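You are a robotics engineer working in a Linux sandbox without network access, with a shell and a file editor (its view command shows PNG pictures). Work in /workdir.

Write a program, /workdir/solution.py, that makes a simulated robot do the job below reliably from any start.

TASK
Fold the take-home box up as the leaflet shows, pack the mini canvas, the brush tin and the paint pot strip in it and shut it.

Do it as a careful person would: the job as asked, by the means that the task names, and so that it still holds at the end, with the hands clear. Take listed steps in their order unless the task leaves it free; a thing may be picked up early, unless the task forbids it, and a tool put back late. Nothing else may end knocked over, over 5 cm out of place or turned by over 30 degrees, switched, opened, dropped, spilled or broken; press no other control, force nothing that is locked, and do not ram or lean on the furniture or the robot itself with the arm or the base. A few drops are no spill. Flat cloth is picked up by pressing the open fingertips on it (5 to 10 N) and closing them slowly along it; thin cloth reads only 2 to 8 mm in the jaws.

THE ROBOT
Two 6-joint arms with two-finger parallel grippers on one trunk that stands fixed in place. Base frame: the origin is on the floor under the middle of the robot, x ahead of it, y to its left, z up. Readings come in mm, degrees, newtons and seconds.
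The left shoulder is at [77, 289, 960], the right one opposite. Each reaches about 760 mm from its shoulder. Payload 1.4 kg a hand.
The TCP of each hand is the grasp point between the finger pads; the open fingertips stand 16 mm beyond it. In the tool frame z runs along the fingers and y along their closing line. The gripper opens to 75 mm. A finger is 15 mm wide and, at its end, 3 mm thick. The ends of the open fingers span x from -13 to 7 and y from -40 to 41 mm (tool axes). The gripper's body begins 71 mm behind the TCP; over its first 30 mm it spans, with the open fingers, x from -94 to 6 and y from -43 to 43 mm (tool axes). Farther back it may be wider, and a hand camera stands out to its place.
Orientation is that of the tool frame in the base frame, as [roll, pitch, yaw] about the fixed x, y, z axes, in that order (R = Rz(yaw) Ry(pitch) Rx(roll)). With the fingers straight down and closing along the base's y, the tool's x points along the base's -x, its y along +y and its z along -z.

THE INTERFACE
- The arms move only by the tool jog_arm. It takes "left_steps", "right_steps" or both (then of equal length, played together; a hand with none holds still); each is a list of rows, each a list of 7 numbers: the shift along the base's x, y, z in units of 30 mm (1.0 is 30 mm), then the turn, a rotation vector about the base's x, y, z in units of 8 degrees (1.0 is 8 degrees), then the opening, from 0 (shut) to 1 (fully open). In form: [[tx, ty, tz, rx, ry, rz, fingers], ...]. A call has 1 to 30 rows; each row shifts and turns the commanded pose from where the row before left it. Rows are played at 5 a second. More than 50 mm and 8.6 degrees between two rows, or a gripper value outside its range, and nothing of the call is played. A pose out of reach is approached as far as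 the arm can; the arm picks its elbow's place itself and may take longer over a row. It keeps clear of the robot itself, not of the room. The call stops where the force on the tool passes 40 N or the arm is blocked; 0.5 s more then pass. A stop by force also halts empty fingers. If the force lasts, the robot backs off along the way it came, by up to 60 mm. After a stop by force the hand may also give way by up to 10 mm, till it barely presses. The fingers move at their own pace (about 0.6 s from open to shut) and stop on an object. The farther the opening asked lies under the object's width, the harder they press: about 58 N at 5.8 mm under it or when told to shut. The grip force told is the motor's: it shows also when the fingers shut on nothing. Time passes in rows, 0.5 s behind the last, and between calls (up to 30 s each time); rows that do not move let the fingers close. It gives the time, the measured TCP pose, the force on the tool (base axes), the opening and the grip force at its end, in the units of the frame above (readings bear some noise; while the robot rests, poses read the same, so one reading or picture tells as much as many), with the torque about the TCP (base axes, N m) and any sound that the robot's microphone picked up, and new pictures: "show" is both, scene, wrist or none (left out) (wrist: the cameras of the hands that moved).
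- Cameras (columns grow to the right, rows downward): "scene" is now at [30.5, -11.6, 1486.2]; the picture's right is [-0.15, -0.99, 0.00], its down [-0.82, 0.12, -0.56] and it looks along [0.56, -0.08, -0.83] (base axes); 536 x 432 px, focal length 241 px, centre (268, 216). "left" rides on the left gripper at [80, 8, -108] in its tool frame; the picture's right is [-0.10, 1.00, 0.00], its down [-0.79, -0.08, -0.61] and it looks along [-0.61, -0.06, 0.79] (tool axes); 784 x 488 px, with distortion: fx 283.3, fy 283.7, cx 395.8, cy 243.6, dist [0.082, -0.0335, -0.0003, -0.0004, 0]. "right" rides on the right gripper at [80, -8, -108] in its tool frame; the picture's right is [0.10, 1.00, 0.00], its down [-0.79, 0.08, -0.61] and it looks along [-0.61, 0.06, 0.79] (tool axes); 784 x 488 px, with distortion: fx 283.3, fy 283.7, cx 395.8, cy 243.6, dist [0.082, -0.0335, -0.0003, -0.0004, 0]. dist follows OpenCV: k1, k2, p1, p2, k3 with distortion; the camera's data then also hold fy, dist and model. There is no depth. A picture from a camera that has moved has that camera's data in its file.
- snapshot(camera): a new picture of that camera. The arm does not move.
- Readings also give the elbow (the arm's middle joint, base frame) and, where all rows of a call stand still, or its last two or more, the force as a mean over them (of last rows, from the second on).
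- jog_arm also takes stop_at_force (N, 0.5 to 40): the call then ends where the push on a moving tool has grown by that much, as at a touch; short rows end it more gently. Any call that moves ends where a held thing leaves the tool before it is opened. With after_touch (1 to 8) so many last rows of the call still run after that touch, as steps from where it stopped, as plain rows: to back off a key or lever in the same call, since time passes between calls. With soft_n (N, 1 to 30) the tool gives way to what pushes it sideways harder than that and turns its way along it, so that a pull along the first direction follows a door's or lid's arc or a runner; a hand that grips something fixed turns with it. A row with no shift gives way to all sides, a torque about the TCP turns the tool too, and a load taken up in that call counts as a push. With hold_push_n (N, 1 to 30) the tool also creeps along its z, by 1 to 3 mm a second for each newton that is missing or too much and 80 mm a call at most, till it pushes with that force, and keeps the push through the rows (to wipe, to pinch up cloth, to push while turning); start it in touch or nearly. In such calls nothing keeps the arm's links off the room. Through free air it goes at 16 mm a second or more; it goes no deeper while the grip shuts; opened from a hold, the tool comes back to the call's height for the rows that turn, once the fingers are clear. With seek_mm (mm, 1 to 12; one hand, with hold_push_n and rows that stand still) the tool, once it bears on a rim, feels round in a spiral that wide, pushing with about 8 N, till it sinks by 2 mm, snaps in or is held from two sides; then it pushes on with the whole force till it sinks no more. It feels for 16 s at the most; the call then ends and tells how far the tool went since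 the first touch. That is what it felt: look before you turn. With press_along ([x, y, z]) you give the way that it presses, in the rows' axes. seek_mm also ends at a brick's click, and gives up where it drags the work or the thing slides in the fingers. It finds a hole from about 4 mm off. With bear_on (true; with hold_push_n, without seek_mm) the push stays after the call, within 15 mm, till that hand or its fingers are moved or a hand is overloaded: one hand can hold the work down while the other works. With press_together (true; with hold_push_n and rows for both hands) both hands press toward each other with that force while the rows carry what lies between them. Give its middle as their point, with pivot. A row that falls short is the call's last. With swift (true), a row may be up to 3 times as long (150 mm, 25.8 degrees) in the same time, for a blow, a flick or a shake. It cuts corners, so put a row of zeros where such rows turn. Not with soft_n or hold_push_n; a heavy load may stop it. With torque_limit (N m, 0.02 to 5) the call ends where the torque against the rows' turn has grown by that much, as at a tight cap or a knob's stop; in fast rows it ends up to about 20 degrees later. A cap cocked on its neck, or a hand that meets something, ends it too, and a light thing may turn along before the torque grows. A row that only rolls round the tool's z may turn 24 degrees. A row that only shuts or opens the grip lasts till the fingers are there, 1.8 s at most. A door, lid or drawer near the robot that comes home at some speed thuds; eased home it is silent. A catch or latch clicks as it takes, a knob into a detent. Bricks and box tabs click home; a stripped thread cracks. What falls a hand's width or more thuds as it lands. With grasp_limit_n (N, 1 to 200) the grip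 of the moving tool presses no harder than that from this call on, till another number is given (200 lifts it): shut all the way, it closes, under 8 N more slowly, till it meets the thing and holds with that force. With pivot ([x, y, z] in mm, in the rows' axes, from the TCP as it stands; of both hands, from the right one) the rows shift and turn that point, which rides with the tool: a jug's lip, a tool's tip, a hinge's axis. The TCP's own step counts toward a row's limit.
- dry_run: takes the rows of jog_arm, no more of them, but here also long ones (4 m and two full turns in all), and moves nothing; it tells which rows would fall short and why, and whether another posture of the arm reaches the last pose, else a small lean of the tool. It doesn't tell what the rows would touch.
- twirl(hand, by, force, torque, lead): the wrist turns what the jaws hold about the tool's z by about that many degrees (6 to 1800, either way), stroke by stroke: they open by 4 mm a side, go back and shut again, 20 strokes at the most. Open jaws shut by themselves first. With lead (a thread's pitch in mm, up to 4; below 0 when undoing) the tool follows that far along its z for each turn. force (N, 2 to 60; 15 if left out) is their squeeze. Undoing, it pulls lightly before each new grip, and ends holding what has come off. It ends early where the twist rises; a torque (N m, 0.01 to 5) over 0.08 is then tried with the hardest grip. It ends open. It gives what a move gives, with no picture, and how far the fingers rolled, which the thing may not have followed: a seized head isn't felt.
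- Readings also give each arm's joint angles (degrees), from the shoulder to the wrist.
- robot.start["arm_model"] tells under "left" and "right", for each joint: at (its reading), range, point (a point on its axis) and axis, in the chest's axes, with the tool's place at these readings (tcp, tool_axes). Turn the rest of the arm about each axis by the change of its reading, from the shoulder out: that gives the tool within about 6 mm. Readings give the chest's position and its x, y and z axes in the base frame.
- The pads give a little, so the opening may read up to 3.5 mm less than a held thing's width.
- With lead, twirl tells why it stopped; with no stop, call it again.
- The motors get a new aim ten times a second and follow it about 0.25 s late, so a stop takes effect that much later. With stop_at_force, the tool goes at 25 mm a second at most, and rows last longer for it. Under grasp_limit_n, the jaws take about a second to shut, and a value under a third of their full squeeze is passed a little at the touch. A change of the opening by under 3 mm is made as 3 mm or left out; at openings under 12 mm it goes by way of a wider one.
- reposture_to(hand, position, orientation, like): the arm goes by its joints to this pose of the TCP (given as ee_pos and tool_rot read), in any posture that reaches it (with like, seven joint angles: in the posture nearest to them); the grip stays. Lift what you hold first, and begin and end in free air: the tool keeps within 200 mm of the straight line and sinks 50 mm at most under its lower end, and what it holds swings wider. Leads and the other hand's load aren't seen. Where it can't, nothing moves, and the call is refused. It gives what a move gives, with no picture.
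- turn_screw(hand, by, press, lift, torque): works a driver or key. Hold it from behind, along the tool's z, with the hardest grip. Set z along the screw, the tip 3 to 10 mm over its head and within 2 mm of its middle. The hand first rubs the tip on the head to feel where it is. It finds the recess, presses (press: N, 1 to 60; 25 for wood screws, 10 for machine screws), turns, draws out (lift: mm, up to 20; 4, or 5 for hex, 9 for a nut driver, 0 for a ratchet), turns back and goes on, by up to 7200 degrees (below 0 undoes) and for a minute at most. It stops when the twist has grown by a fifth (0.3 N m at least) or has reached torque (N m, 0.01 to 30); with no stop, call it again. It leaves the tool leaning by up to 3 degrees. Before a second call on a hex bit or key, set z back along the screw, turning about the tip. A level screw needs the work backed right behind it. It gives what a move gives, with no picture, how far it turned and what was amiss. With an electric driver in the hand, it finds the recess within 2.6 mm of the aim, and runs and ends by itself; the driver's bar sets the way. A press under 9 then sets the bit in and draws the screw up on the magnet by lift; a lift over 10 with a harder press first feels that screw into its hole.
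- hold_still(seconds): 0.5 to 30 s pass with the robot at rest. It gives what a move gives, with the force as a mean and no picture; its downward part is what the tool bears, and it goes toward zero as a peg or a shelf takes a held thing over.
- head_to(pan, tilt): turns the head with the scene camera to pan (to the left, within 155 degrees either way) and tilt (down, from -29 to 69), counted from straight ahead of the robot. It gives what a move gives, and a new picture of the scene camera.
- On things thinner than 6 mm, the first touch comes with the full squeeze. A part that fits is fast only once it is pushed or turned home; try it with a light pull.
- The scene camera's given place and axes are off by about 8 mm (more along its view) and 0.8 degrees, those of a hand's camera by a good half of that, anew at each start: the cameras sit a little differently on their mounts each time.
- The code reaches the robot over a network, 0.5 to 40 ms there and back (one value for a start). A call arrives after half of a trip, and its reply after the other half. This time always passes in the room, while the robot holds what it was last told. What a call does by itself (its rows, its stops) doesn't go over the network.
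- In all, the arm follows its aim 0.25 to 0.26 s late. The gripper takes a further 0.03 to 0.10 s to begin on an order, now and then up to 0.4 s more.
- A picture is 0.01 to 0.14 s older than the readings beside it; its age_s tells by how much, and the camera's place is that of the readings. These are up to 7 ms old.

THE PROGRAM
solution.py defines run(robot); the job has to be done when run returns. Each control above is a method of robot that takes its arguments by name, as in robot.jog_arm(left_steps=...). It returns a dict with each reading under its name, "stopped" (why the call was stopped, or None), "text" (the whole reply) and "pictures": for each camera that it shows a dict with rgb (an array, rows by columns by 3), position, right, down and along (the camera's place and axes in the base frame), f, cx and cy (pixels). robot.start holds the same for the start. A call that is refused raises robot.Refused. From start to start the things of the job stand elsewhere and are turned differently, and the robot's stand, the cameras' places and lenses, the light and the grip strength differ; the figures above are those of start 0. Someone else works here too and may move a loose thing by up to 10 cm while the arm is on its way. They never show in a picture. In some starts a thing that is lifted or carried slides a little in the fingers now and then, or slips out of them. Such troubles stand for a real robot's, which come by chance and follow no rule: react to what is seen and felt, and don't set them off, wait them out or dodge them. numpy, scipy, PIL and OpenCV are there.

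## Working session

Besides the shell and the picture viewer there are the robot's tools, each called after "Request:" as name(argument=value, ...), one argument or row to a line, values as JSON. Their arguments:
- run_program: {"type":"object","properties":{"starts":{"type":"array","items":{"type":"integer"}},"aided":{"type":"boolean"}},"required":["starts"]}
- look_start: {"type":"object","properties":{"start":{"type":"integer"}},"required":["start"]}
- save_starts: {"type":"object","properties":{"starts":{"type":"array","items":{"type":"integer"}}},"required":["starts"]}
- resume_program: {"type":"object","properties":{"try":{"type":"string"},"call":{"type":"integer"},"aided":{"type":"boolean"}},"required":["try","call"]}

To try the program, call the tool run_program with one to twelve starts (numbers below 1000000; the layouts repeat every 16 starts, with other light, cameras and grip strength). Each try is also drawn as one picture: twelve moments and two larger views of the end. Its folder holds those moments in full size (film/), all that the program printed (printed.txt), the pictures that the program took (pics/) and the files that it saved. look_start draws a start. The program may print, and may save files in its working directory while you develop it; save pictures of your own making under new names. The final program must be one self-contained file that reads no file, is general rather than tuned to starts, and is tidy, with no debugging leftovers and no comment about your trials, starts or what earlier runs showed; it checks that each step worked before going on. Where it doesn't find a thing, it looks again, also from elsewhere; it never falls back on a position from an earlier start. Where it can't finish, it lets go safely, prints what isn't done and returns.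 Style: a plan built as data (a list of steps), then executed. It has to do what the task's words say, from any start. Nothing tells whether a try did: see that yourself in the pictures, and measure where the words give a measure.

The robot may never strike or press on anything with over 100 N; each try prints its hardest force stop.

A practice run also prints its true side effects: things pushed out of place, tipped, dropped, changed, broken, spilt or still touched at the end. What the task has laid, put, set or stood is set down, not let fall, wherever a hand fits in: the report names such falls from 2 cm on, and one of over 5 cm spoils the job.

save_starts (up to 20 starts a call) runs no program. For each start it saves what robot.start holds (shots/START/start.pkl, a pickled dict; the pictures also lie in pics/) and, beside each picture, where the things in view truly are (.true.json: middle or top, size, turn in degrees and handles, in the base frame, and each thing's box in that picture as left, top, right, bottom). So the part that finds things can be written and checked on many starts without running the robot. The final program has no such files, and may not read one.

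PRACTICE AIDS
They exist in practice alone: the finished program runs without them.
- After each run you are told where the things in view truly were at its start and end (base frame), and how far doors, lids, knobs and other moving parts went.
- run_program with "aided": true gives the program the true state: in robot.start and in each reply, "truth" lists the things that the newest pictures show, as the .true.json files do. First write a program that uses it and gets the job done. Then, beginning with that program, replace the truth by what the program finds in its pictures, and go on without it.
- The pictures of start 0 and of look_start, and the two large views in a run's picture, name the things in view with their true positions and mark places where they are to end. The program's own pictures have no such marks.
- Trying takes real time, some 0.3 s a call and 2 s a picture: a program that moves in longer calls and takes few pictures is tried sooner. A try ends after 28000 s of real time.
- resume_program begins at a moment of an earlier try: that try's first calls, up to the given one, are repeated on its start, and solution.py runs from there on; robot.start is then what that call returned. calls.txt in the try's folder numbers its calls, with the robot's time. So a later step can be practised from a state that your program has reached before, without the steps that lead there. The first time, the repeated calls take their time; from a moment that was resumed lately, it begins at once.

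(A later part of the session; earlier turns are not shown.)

```bash
cd /workdir/src; cat job3.py; cat arm.py
```

```text
class Job(Folder):
    """Packs the tub and shuts its lid."""

    def present(self):
        self.free_hands()
        self.park('left')
        x, least = self.station(385, 370)
        self.place(x, PACK_Y, least)
        self.park('right')
        self.find_items(self.view('scene'), ITEMS)

    def packed(self, name):
        """Whether a thing lies in the tub, clear of where the wings and the flap will come."""
        x, y, yaw = self.items[name]
        corners = ((np.c_[footprint(name), np.zeros(4)] @ rot(Z, yaw).T + [x, y, TABLE] - self.box.t) @ self.box.R)[:, :2]
        return np.abs(corners[:, 0]).max() < 75 and -70 < corners[:, 1].min() and corners[:, 1].max() < 88

    def pack(self, name):
        """Lays a thing in its slot; if neither hand can do it in one go, the left one brings it nearer first."""
        self.free_hands()
        x, y, _ = self.box.t + self.box.R @ [SLOTS[name], 14, 0]
        slot = [(x, y, self.box.place[2] + turn) for turn in (90, 270)]
        for _ in range(4):
            if any(self.carry(h, name, slot) for h in ('right', 'left')):
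                return
            stage = np.array([max(self.near + 70, 330), self.box.place[1] + 175])
            self.shift(name, stage, stage[1] - 55, self.rig.arm['right'].kin.point[0][:2])
        raise Trouble(f'no hand gets the {name} into the box')

    def raise_lid(self):
        """Grips the flap and lifts the lid by it, which creases the back wall."""
        h, start = 'right', self.box.angle['back']

        def at(slant, back, opening=0, pull=0.0, short=0.0):
            Q, t = self.box.frames(back=back)['flap']
            tip = Q @ [0, 342 + short, CARD / 2] + t
            return self.pose(tip, rot(X, -0.08 * back) @ Q @ tool([-sin(slant), -cos(slant), 0], X), opening, [(tip, pull * Q[:, 1])])

        self.secure(1)
        aim, slant = self.easiest(h, lambda c: [at(c[1], a) for a in np.linspace(start, c[0], 5)], list(product((88, 80, 72), (25, 35, 15, 45))))
        self.approach(h, at(slant, start, short=32), 30, clear=66, gap=0)
        self.rig.move({h: [at(slant, start, 30)]}, speed=8, settle=1)
        self.rig.move({h: [at(slant, start, g) for g in CLOSING if g < 30]}, grasp_limit_n=200)
        self.tell('grip', h)
        if self.holds(h, CARD) and self.rig.move({h: [at(slant, a, 0, min(2, a / 10)) for a in np.linspace(start, aim, 14)]}, speed=12, settle=1):
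            self.tell('up', h, peek=True)
            self.rig.wait(3)
            self.rig.move({h: [at(slant, a) for a in np.linspace(aim, 38, 8)]}, speed=15)
            self.box.angle['back'] = 36
        self.let_go(h, 30, back=30)
        self.park(h)
        self.let_go('left')
        self.look('left', back=(0, 60), lid=(-8, 15), flap=(0, 90))

    def lid_pose(self, back, lid, push=0.0, brace=0.0, away=0.0):
        """One finger against the lid's outer face; the other comes to lie behind the back wall as the lid shuts."""
        total = back + lid
        Q, t = frames({'back': back, 'lid': lid})['lid']
        if total < 90:
            front = Q @ [0, 316, -2.5 - away] + t - 45 * Z
        else:
            front = Q @ [0, 144.4 + np.interp(total, [90, 115, 140, 158, 180], [126, 120, 70, 66, 72]), -2.5 - away] + t
        tilt = np.interp(total, [90, 140, 158, 180], [22, 38, 32.6, 12])
        rear = front + 75 * np.array([0, cos(tilt), -sin(tilt)])
        R = rot(X, -tilt) @ rot(Y, np.interp(total, [60, 130], [25, 0])) @ tool(-Z, X)
        return self.pose((front + rear) / 2, R, 75, [(front, push * Q[:, 2]), (rear, -brace * Y)])

    def paddle(self, y, slope=45, push=0.0):
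        """The edges of the open left fingers as an upright face over the front wall."""
        return self.pose([0, y, 64], tool(lean(slope, (0, 1)), -Y), 75, [(np.array([0, y, 75]), push * Y)])

    def swing_lid(self):
        """The left fingers hold the tub down by its front wall while the right hand pushes the back wall upright and the lid over."""
        self.bear_down(12)
        back, lid = self.box.angle['back'], self.box.angle['lid']
        way = [*np.linspace((back, lid), (90, max(lid, 15)), 7), *np.linspace((90, max(lid, 15)), (90, 52), 7)[1:]]
        behind = max(0, self.box.point('flap', [0, 361, 0])[1] - self.box.point('flap', [0, 316, 0])[1]) + 18
        p, R = self.lid_pose(back, lid)[:2]
        self.approach('right', (p + self.box.R @ Y * behind, R), 75, clear=self.box_height() + 10, gap=0)
        for b, l in way:
            if not self.rig.move({'right': [self.lid_pose(b, l, np.interp(b + l, [back + lid, 115], [0, 2.5]))] * 2}, speed=10):
                raise Trouble('the lid does not swing over')
        self.tell('over', 'right', peek=True)

    def shut_lid(self):
        """Brings the lid down while the left fingers turn its flap in behind the front wall."""
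        h = 'right'
        self.free_hands()
        self.swing_lid()
        self.ck('l')  # DEV
        self.rig.move({'left': [self.paddle(-84, 58), self.paddle(-125, 45), self.paddle(-122, 36)]}, speed=12, settle=1)
        self.rig.move({h: [self.lid_pose(90, 60, 3), self.lid_pose(90, 68, 3, 1)]}, speed=8, settle=1)
        self.tell('low', h, peek=True)
        for y, slope in ((-112, 36), (-104, 38), (-95, 41), (-86, 44), (-80, 45)):
            self.rig.follow('left', [self.paddle(y, slope)], 6, speed=6, tries=2)
            self.tell(f'y{y}', 'left', peek=True)
        for lid, push in ((72, 5), (76, 6), (80, 8), (84, 9)):
            self.rig.move({h: [self.lid_pose(90, lid, push, 2)] * 3}, speed=6)
            self.tell(f'lid{lid}', h, peek=True)
        self.rig.move({'left': [self.paddle(-92), self.paddle(-130)], h: [self.lid_pose(90, 86, 8)]}, speed=6)
        for push in (10, 16):
            self.rig.move({h: [self.lid_pose(90, 91, push)] * 4}, speed=8)
            self.tell(f'F{push}', h, peek=True)
        self.rig.wait(3)
        self.rig.move({h: [self.lid_pose(90, 90), self.lid_pose(90, 90, away=70)]}, speed=8)
        self.box.angle.update(back=89, lid=92, flap=88, bearN=90, bearF=90)
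        self.park(*HANDS)
        self.rig.wait(10)
        self.look('left', back=(30, 91), lid=(0, 98))

    def bent(self, **least):
        return all(self.box.angle[name] > angle for name, angle in least.items())
HANDS = ('left', 'right')
TIP = np.array([2.0, 0.0, 16.0])
LINK_MASSES = (1.24, 0.85, 0.46, 0.35, 0.7)
ERROR_SIZE = np.r_[[2.5] * 6, [0.2, 0.15, 0.6], [1.0] * 3, [10.0] * 3, [0.08] * 6, [0.5] * 3]
ERROR_MEAN = np.r_[[0.0] * 6, [0.05, 0.0, 0.5], 0, 0, 0, 0, 0, 0, [0.2, 0.1, 0.05, 0.0, 0.1, 0.06], 0, 0, 0]

JOINT_STIFFNESS = np.radians([80e3, 80e3, 80e3, 10e3, 10e3, 10e3])

UNMODELLED = np.diag([0.25] * 3 + [1.0] * 3) ** 2
LINK_FLEX = np.array([0.04, 0.04, 0.04, 0.4, 0.4, 0.4])
MOST_LEAD = 100.0

class Arm:
    load = np.zeros(6)

    def __init__(self, start, name):
        self.name = name
        self.kin = Kin(start, name)
        self.read(start)
        cam = Cam(start['pictures'][name])
        p, R = np.array(start[name + '_ee_pos']), rpy(start[name + '_tool_rot'])
        self.mount_R, self.mount_t = R.T @ cam.R, R.T @ (cam.t - p)
        self.cmd = (p, R)
        self.goal = self.q.copy()
        self.side = np.zeros(6)
        self.up = np.array([0.42, 0.9, 0.75, 0.9, 0.8, 0.7])
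        self.down = -np.array([0.42, 1.1, 1.2, 0.9, 0.8, 0.7])
        self.q_cmd = self.q.copy()
        self.opening = 75.0
        self.error = ERROR_MEAN.copy()
        self.fix = np.zeros(6)
        self.seen = []

    def read(self, reply):
        self.q = self.kin.ik(np.array(reply[self.name + '_ee_pos']), rpy(reply[self.name + '_tool_rot']), np.array(reply[self.name + '_joint angles'])[USED], clip=False)[0]
        self.gap, self.squeeze = reply[self.name + '_finger_gap'], reply[self.name + '_finger_force']
        self.force = np.array(reply[self.name + '_force'])

    def gravity(self, q):
        p, R, pts, axs = self.kin.chain(q)
        at = [(pts[1] + pts[2]) / 2, (pts[2] + pts[3]) / 2, (pts[3] + pts[4]) / 2, pts[5], p + R @ [-35, 0, -85]]
        moment = [sum(m * (c - pts[j]) for m, c in zip(LINK_MASSES[j - 1:], at[j - 1:])) for j in (1, 2, 3)]
        return np.array([0, *(np.cross(m, -0.00981 * Z) @ a for m, a in zip(moment, axs[1:4])), 0, 0])

    def yielding(self, q, wrench):
        """How far the joints' aims must lead for the hand to push with this force (N) and torque (N mm)."""
        return self.torque(q, wrench) / JOINT_STIFFNESS + self.flex(q, wrench)

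    def bearable(self, q, wrench):
        """The wrench, scaled down so that the aim doesn't lead so far that the arm counts as blocked."""
        lead = self.kin.jac(q) @ self.yielding(q, wrench)
        return wrench / max(1, np.linalg.norm(lead[:3]) / MOST_LEAD, np.linalg.norm(lead[3:]) / 21)

    def torque(self, q, wrench):
        return self.kin.jac(q).T @ (wrench * np.r_[[180 / np.pi] * 3, 1, 1, 1])

    def flex(self, q, wrench):
        return self.torque(q, wrench) * LINK_FLEX / 1000

    def drag(self, q):
        return np.array([1, 0.4 + 0.125 * abs(self.gravity(q)[1]), 1, 1, 1, 1])

    def joint_error(self, load, side, e):
        return e[:6] + np.r_[0, e[6:9], 0, 0] * load - e[15:21] * side

    def true(self, q=None, side=None, e=None, load=None, fixed=True):
        q = self.q - self.flex(self.q, self.load) if q is None else q
        e = self.error if e is None else e
        p, R = self.kin.fk(q + self.joint_error(self.gravity(q) if load is None else load, self.side if side is None else side, e))
        Q, base = from_rotvec(e[9:12]), self.kin.point[0]
        p, R = Q @ (p - base) + base + e[12:15], Q @ R
        return (p + self.fix[3:], from_rotvec(self.fix[:3]) @ R) if fixed else (p, R)

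    def tip(self):
        p, R = self.true()
        return p + R @ TIP

    def solve(self, p, R, q0=None, side=None):
        q0 = self.goal if q0 is None else q0
        e = self.error
        Q, base = from_rotvec(e[9:12]), self.kin.point[0]
        off = self.joint_error(self.gravity(q0), 0 * q0 if side is None else side, e)
        q, miss = self.kin.ik(Q.T @ (p - self.fix[3:] - e[12:15] - base) + base, Q.T @ from_rotvec(-self.fix[:3]) @ R, q0 + off, clip=False)
        return q - self.joint_error(self.gravity(q - off), 0 * q0 if side is None else side, e), miss

    def reach(self, p, R):
        """Joint angles for a pose, found afresh, or None."""
        toward = p - self.kin.point[0]
        q = np.array([np.degrees(np.arctan2(toward[1], toward[0])), 25, 80, 70, 90, 0.0])
        q[5] = rotvec(self.kin.fk(q)[1].T @ R)[2]
        q, miss = self.solve(p, R, q)
        q = (q + 180) % 360 - 180
        return q if miss < 1 else None

    def slack(self, way, q=None):
        """The least room that the joints keep to their limits along these poses."""
        q, least = self.reach(*way[0][:2]) if q is None else q, 90
        for p, R, *_ in way:
            if q is None:
                return -90
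            q, miss = self.solve(p, R, q)
            hull = HAND_HULL @ R.T + p
            least = min(least, self.margin(q) if miss < 1 else -90, np.maximum(hull[:, 0] - 198, hull[:, 2] - 865).min() / 3)
        return least

    def margin(self, q):
        return np.min(np.minimum(q - self.kin.range[:, 0], self.kin.range[:, 1] - q) - [0, 0, 8, 0, 0, 0])

    def camera(self, pic):
        cam = Cam(pic)
        p, R = self.true()
        cam.R, cam.t = R @ from_rotvec(self.error[21:]) @ self.mount_R, p + R @ self.mount_t
        cam.pivot, cam.mask = p, hand_mask(cam, p, R, hand_parts(self.gap), 4)
        return cam

    def hide(self, cam):
        """Marks what this arm covers in a picture taken from the head."""
        p, R = self.true()
        joints = self.kin.chain(self.q)[2]
        for a, b, radius in zip(joints[1:], joints[2:], (62, 55, 45, 42)):
            for c in np.linspace(a, b, 12):
                depth = (c - cam.t) @ cam.R[:, 2]
                cv2.circle(cam.mask, tuple(int(u) for u in cam.project(c)), int(radius * cam.f[0] * np.linalg.norm(c - cam.t) / max(depth, 150) ** 2), 1, -1)
        cam.mask |= hand_mask(cam, p, R, hand_parts(self.gap) + [HAND_HULL[:12], HAND_HULL[[0, 1, 2, 3, 12, 13, 14, 15]]], 3)

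    def learn(self, cam, spread):
        """Takes in where the hand's camera was found to be; what the arm's model can't explain is kept as a passing fix."""
        q = self.q - self.flex(self.q, self.load)
        self.seen.append((q, self.side.copy(), self.gravity(q), cam.R.copy(), cam.t.copy(), spread))
        self.refit()
        self.fix = UNMODELLED @ np.linalg.solve(UNMODELLED + spread, self.miss(self.seen[-1], self.error))

    def miss(self, obs, e):
        q, side, load, Rc, tc, cov = obs
        p, R = self.true(q, side, e, load, fixed=False)
        Q = Rc @ (R @ from_rotvec(e[21:]) @ self.mount_R).T
        return np.r_[rotvec(Q), tc - p - Q @ R @ self.mount_t]

    def varied(self, most):
        """The newest sightings, with no more than two in like postures."""
        kept = []
        for obs in self.seen[::-1]:
            if len(kept) < most and sum(np.abs(obs[0] - o[0]).max() < 15 for o in kept) < 2:
                kept.append(obs)
        return kept

    def refit(self):
        obs = self.varied(20)
        white = [np.linalg.inv(np.linalg.cholesky(2 * o[5] + UNMODELLED)) for o in obs]
        def res(e):
            return np.concatenate([w @ self.miss(o, e) for o, w in zip(obs, white)] + [(e - ERROR_MEAN) / ERROR_SIZE])
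        e = self.error
        for _ in range(2):
            r = res(e)
            J = np.stack([(res(e + 0.01 * d) - r) / 0.01 for d in np.eye(len(e))], 1)
            w = np.r_[1 / np.sqrt(1 + (r[:-len(e)] / 2) ** 2), np.ones(len(e))]
            e = e - np.linalg.solve(J.T @ (J * w[:, None]), J.T @ (w * r))
        self.error = e

FINGER_PARTS = [
    [(7, 0, 16), (7, 1.6, 16), (-3, 0, 16), (-3, 1.6, 16), (7, 0, -4), (7, 5, -4), (-23, 0, -4), (-23, 5, -4)],
    [(7, 0, -4), (7, 5, -4), (-23, 0, -4), (-23, 5, -4), (7, 0, -45), (7, 23, -45), (-64, 0, -45), (-64, 23, -45)],
    [(7, 0, -45), (7, 24, -45), (-64, 0, -45), (-64, 24, -45), (7, 0, -66), (7, 27, -66), (-80, 0, -66), (-80, 27, -66)],
    [(8, -40, -60), (8, 27, -60), (-80, -40, -60), (-80, 27, -60), (8, -40, -72), (8, 27, -72), (-80, -40, -72), (-80, 27, -72)],
]
BODY_PART = [(x, y, z) for x in (8, -94) for y in (-45, 45) for z in (-70, -150)]

HAND_HULL = np.array(BODY_PART + [(x, y, z) for x, z in ((102, -88), (102, -130), (-4, -270), (-84, -270)) for y in (-30, 30)], float)

def hand_parts(gap):
    parts = [(np.array(part, float) + [0, gap / 2, 0]) * [1, s, 1] for part in FINGER_PARTS for s in (1, -1)]
    return parts + [np.array(BODY_PART, float)]

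def finger_points(gap):
    """Points on the fingers' outer edges, from the place between their tips."""
    return np.array([(x, s * (gap / 2 + np.interp(d, [0, 20, 61], [2.6, 6, 24])), -d) for d in range(0, 62, 2) for x in (5, -5 - d) for s in (1, -1)])

def hand_mask(cam, p, R, parts, grow):
    mask = np.zeros(cam.rgb.shape[:2], np.uint8)
    for part in parts:
        uv = cam.project(part @ R.T + p)
        cv2.fillConvexPoly(mask, cv2.convexHull(np.clip(uv, -3000, 3000).astype(np.int32)), 1)
    return cv2.dilate(mask, np.ones((2 * grow + 1,) * 2, np.uint8))

def between(a, b, s):
    return a[0] + s * (b[0] - a[0]), from_rotvec(s * rotvec(b[1] @ a[1].T)) @ a[1]

class Rig:
    def __init__(self, robot):
        self.robot = robot
        self.reply = robot.start
        self.arm = {h: Arm(robot.start, h) for h in HANDS}
        self.clicks = 0

    def take(self, reply):
        self.reply = reply
        self.clicks += sum(line.count('click') for line in reply['text'].split('\n') if line.startswith('heard'))
        for arm in self.arm.values():
            arm.read(reply)

    def joint_path(self, arm, way, speed):
        """way: list of (p, R[, opening[, wrench]]); gives joint goals, openings and wrenches, one for each row."""
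        pose, q, opening, load, out = arm.true(arm.goal, 0 * arm.goal), arm.goal, arm.opening, arm.load, []
        for p, R, *rest in way:
            new = rest[0] if rest and rest[0] is not None else opening
            wrench = rest[1] if len(rest) > 1 else np.zeros(6)
            n = int(np.ceil(max(0.1, np.linalg.norm(p - pose[0]) / speed, np.linalg.norm(rotvec(R @ pose[1].T)) / min(6.0, 2 + speed / 5), np.linalg.norm(wrench[:3] - load[:3]) / 6)))
            for i in range(1, n + 1):
                q, miss = arm.solve(*between(pose, (p, R), i / n), q)
                if miss > 1 or arm.margin(q) < 0.5:
                    raise Trouble(f'the {arm.name} hand cannot reach {np.round(p)} {np.round(q)}')
                push = load + (wrench - load) * i / n
                out.append((q, new, arm.bearable(q, push)))
            pose, opening, load = (p, R), new, wrench
        return out

    def play(self, paths, show=None, from_reading=False, **options):
        n = max(len(path) for path in paths.values())
        rows = {h: [] for h in paths}
        for i in range(n):
            steps = {}
            for h, path in paths.items():
                arm = self.arm[h]
                q, arm.opening, arm.load = path[min(i, len(path) - 1)]
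                arm.side = np.clip(arm.side + (q - arm.goal) / 0.05, -1, 1)
                if from_reading:
                    off = q + arm.flex(q, arm.load) - arm.q + arm.error[15:21] * arm.side
                    arm.side = np.where(np.abs(off) > 0.15, np.sign(off), arm.side)
                arm.goal = q
                lead = np.where(arm.side > 0, arm.up, -arm.down) * arm.side * arm.drag(q) + arm.error[15:21] * arm.side
                arm.q_cmd = np.clip(q + lead + arm.yielding(q, arm.load), arm.kin.range[:, 0] + 0.4, arm.kin.range[:, 1] - 0.4)
                p, R = arm.kin.fk(arm.q_cmd)
                steps[h] = np.r_[(p - arm.cmd[0]) / 30, rotvec(R @ arm.cmd[1].T) / 8]
                arm.cmd = (p, R)
            k = int(np.ceil(max(0.1, *(max(np.linalg.norm(s[:3]) / 1.6, np.linalg.norm(s[3:]) / 1.05) for s in steps.values()))))
            for h, s in steps.items():
                rows[h] += [[*map(float, s / k), float(np.clip(self.arm[h].opening / 75, 0, 1))]] * k
        n = len(rows[h])
        for i in range(0, n, 30):
            args = {h + '_steps': r[i:i + 30] for h, r in rows.items()}
            if show and i + 30 >= n:
                args['show'] = show
            self.take(self.robot.jog_arm(**args, **options))
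            if self.reply['stopped'] or 'out of reach' in self.reply['text']:
                self.recover(paths)
                return False
        return True

    def recover(self, moved):
        """A stop sets both hands' aims to where they are; a hand that only held something takes up its push again."""
        for h, arm in self.arm.items():
            if h in moved or self.reply['stopped']:
                arm.cmd = arm.kin.fk(arm.q)
            if h in moved:
                arm.goal, arm.q_cmd, arm.side, arm.load = arm.q.copy(), arm.q.copy(), np.zeros(6), np.zeros(6)
        for h, arm in self.arm.items():
            if h not in moved and self.reply['stopped']:
                self.play({h: [(arm.goal, arm.opening, arm.load * s) for s in (0.25, 0.5, 0.75, 1)]})

    def move(self, ways, speed=30, settle=0, **options):
        paths = {h: self.joint_path(self.arm[h], way, speed) for h, way in ways.items()}
        n = max(len(path) for path in paths.values()) + (4 if settle else 0)
        ok = self.play({h: path + path[-1:] * (n - len(path)) for h, path in paths.items()}, **options)
        for n in range(settle if ok else 0):
            if not self.settle(list(ways), 3.0 if n else 1.2):
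                break
        return ok

    def follow(self, h, way, most, speed=8, within=3.0, tries=4):
        """Follows waypoints against an unknown load, pushing the harder the more the hand lags; gives the last lag."""
        arm = self.arm[h]
        force = arm.load[:3]
        for p, R, opening, *_ in way:
            lever = np.vstack([np.eye(3), np.cross(R @ TIP, np.eye(3)).T])
            for n in range(tries):
                path = self.joint_path(arm, [(p, R, opening, lever @ force)], speed)
                self.play({h: path + path[-1:]}, from_reading=True)
                lag = p + R @ TIP - arm.tip()
                give = np.stack([(arm.kin.jac(arm.goal) @ arm.yielding(arm.goal, w))[:3] for w in lever.T], 1)
                force = force + 0.55 * np.linalg.solve(give + 0.3 * np.eye(3), lag)
                force = force / max(1, np.linalg.norm(force) / most)
                if np.linalg.norm(lag) < within:
                    break
        return lag

    def swing(self, goals):
        """Moves hands through free air by their joints; goals: hand -> (p, R, opening)."""
        paths = {}
        for h, (p, R, opening, *_) in goals.items():
            arm = self.arm[h]
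            arm.fix = np.zeros(6)
            q = arm.reach(p, R)
            if q is None or arm.margin(q) < 0.5:
                raise Trouble(f'the {h} hand cannot reach {np.round(p)} {q}')
            (p0, R0), (p1, R1) = arm.kin.fk(arm.goal), arm.kin.fk(q)
            n = int(np.ceil(max(1, np.linalg.norm(p1 - p0) / 36, np.abs(q - arm.goal).max() / 7, np.linalg.norm(rotvec(R1 @ R0.T)) / 7)))
            paths[h] = [(arm.goal + (q - arm.goal) * min(1, i / n), opening, np.zeros(6)) for i in range(1, n + 3)]
        return self.play(paths)

    def go(self, h, p, R, *opening, **options):
        return self.move({h: [(np.array(p, float), R, *opening)]}, **options)

    def settle(self, hands, within):
        paths = {}
        for h in hands:
            arm = self.arm[h]
            lead = (arm.q_cmd - arm.q) / arm.drag(arm.q)
            arm.up += 0.7 * np.where(arm.side > 0.99, np.clip(lead, 0.2, 2.2) - arm.up, 0)
            arm.down += 0.7 * np.where(arm.side < -0.99, np.clip(lead, -2.2, -0.2) - arm.down, 0)
            want, have = arm.true(arm.goal, 0 * arm.goal), arm.true()
            if np.linalg.norm(want[0] - have[0]) > within:
                off = arm.goal - (arm.q - arm.error[15:21] * arm.side)
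                arm.side = np.where(np.abs(off) > 0.12, np.sign(off), arm.side)
                paths[h] = [(arm.goal, arm.opening, arm.load)] * 4
        return bool(paths) and self.play(paths)

    def wait(self, seconds):
        self.take(self.robot.hold_still(seconds=seconds))

    def picture(self, name):
        pic = self.robot.snapshot(camera=name)['pictures'][name]
        return self.arm[name].camera(pic) if name in HANDS else Cam(pic)

def tool(along, camera_side):
    z = unit(along)
    x = unit(np.array(camera_side, float) - z * (z @ camera_side))
    return np.c_[x, np.cross(z, x), z]

class Trouble(Exception):
    pass

def find_tips(cam, p, R, gap):
    out = []
    for s in (1, -1):
        u = cam.project(p + R @ [7, s * (gap / 2 + 1), 16])
        x0, y0 = int(u[0]) - 30, int(u[1]) - 35
        w = cv2.resize(cam.rgb[y0:y0 + 80, x0:x0 + 60, 0].astype(np.float32), None, fx=4, fy=4, interpolation=cv2.INTER_CUBIC)
        _, label = cv2.connectedComponents((w < (np.percentile(w, 3) + np.percentile(w, 70)) / 2).astype(np.uint8))
        if not label[-1].any():
            return None
        ys, xs = np.nonzero(label == np.bincount(label[-1][label[-1] > 0]).argmax())
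        top = ys.min()
        out.append([x0 + (xs[(ys >= top + 2) & (ys < top + 6)].mean() + 0.5) / 4 - 0.5, y0 + top / 4 - 0.5])
    r = cam.ray(np.array(out)) @ R
    A, span = np.c_[r[0], -r[1]], np.array([0, gap + 2.0, 0])
    k = np.linalg.lstsq(A, span, rcond=None)[0]
    return np.array([7, 0, 13.2]) - (r[0] * k[0] + r[1] * k[1]) / 2 if np.linalg.norm(A @ k - span) < 3 else None
```

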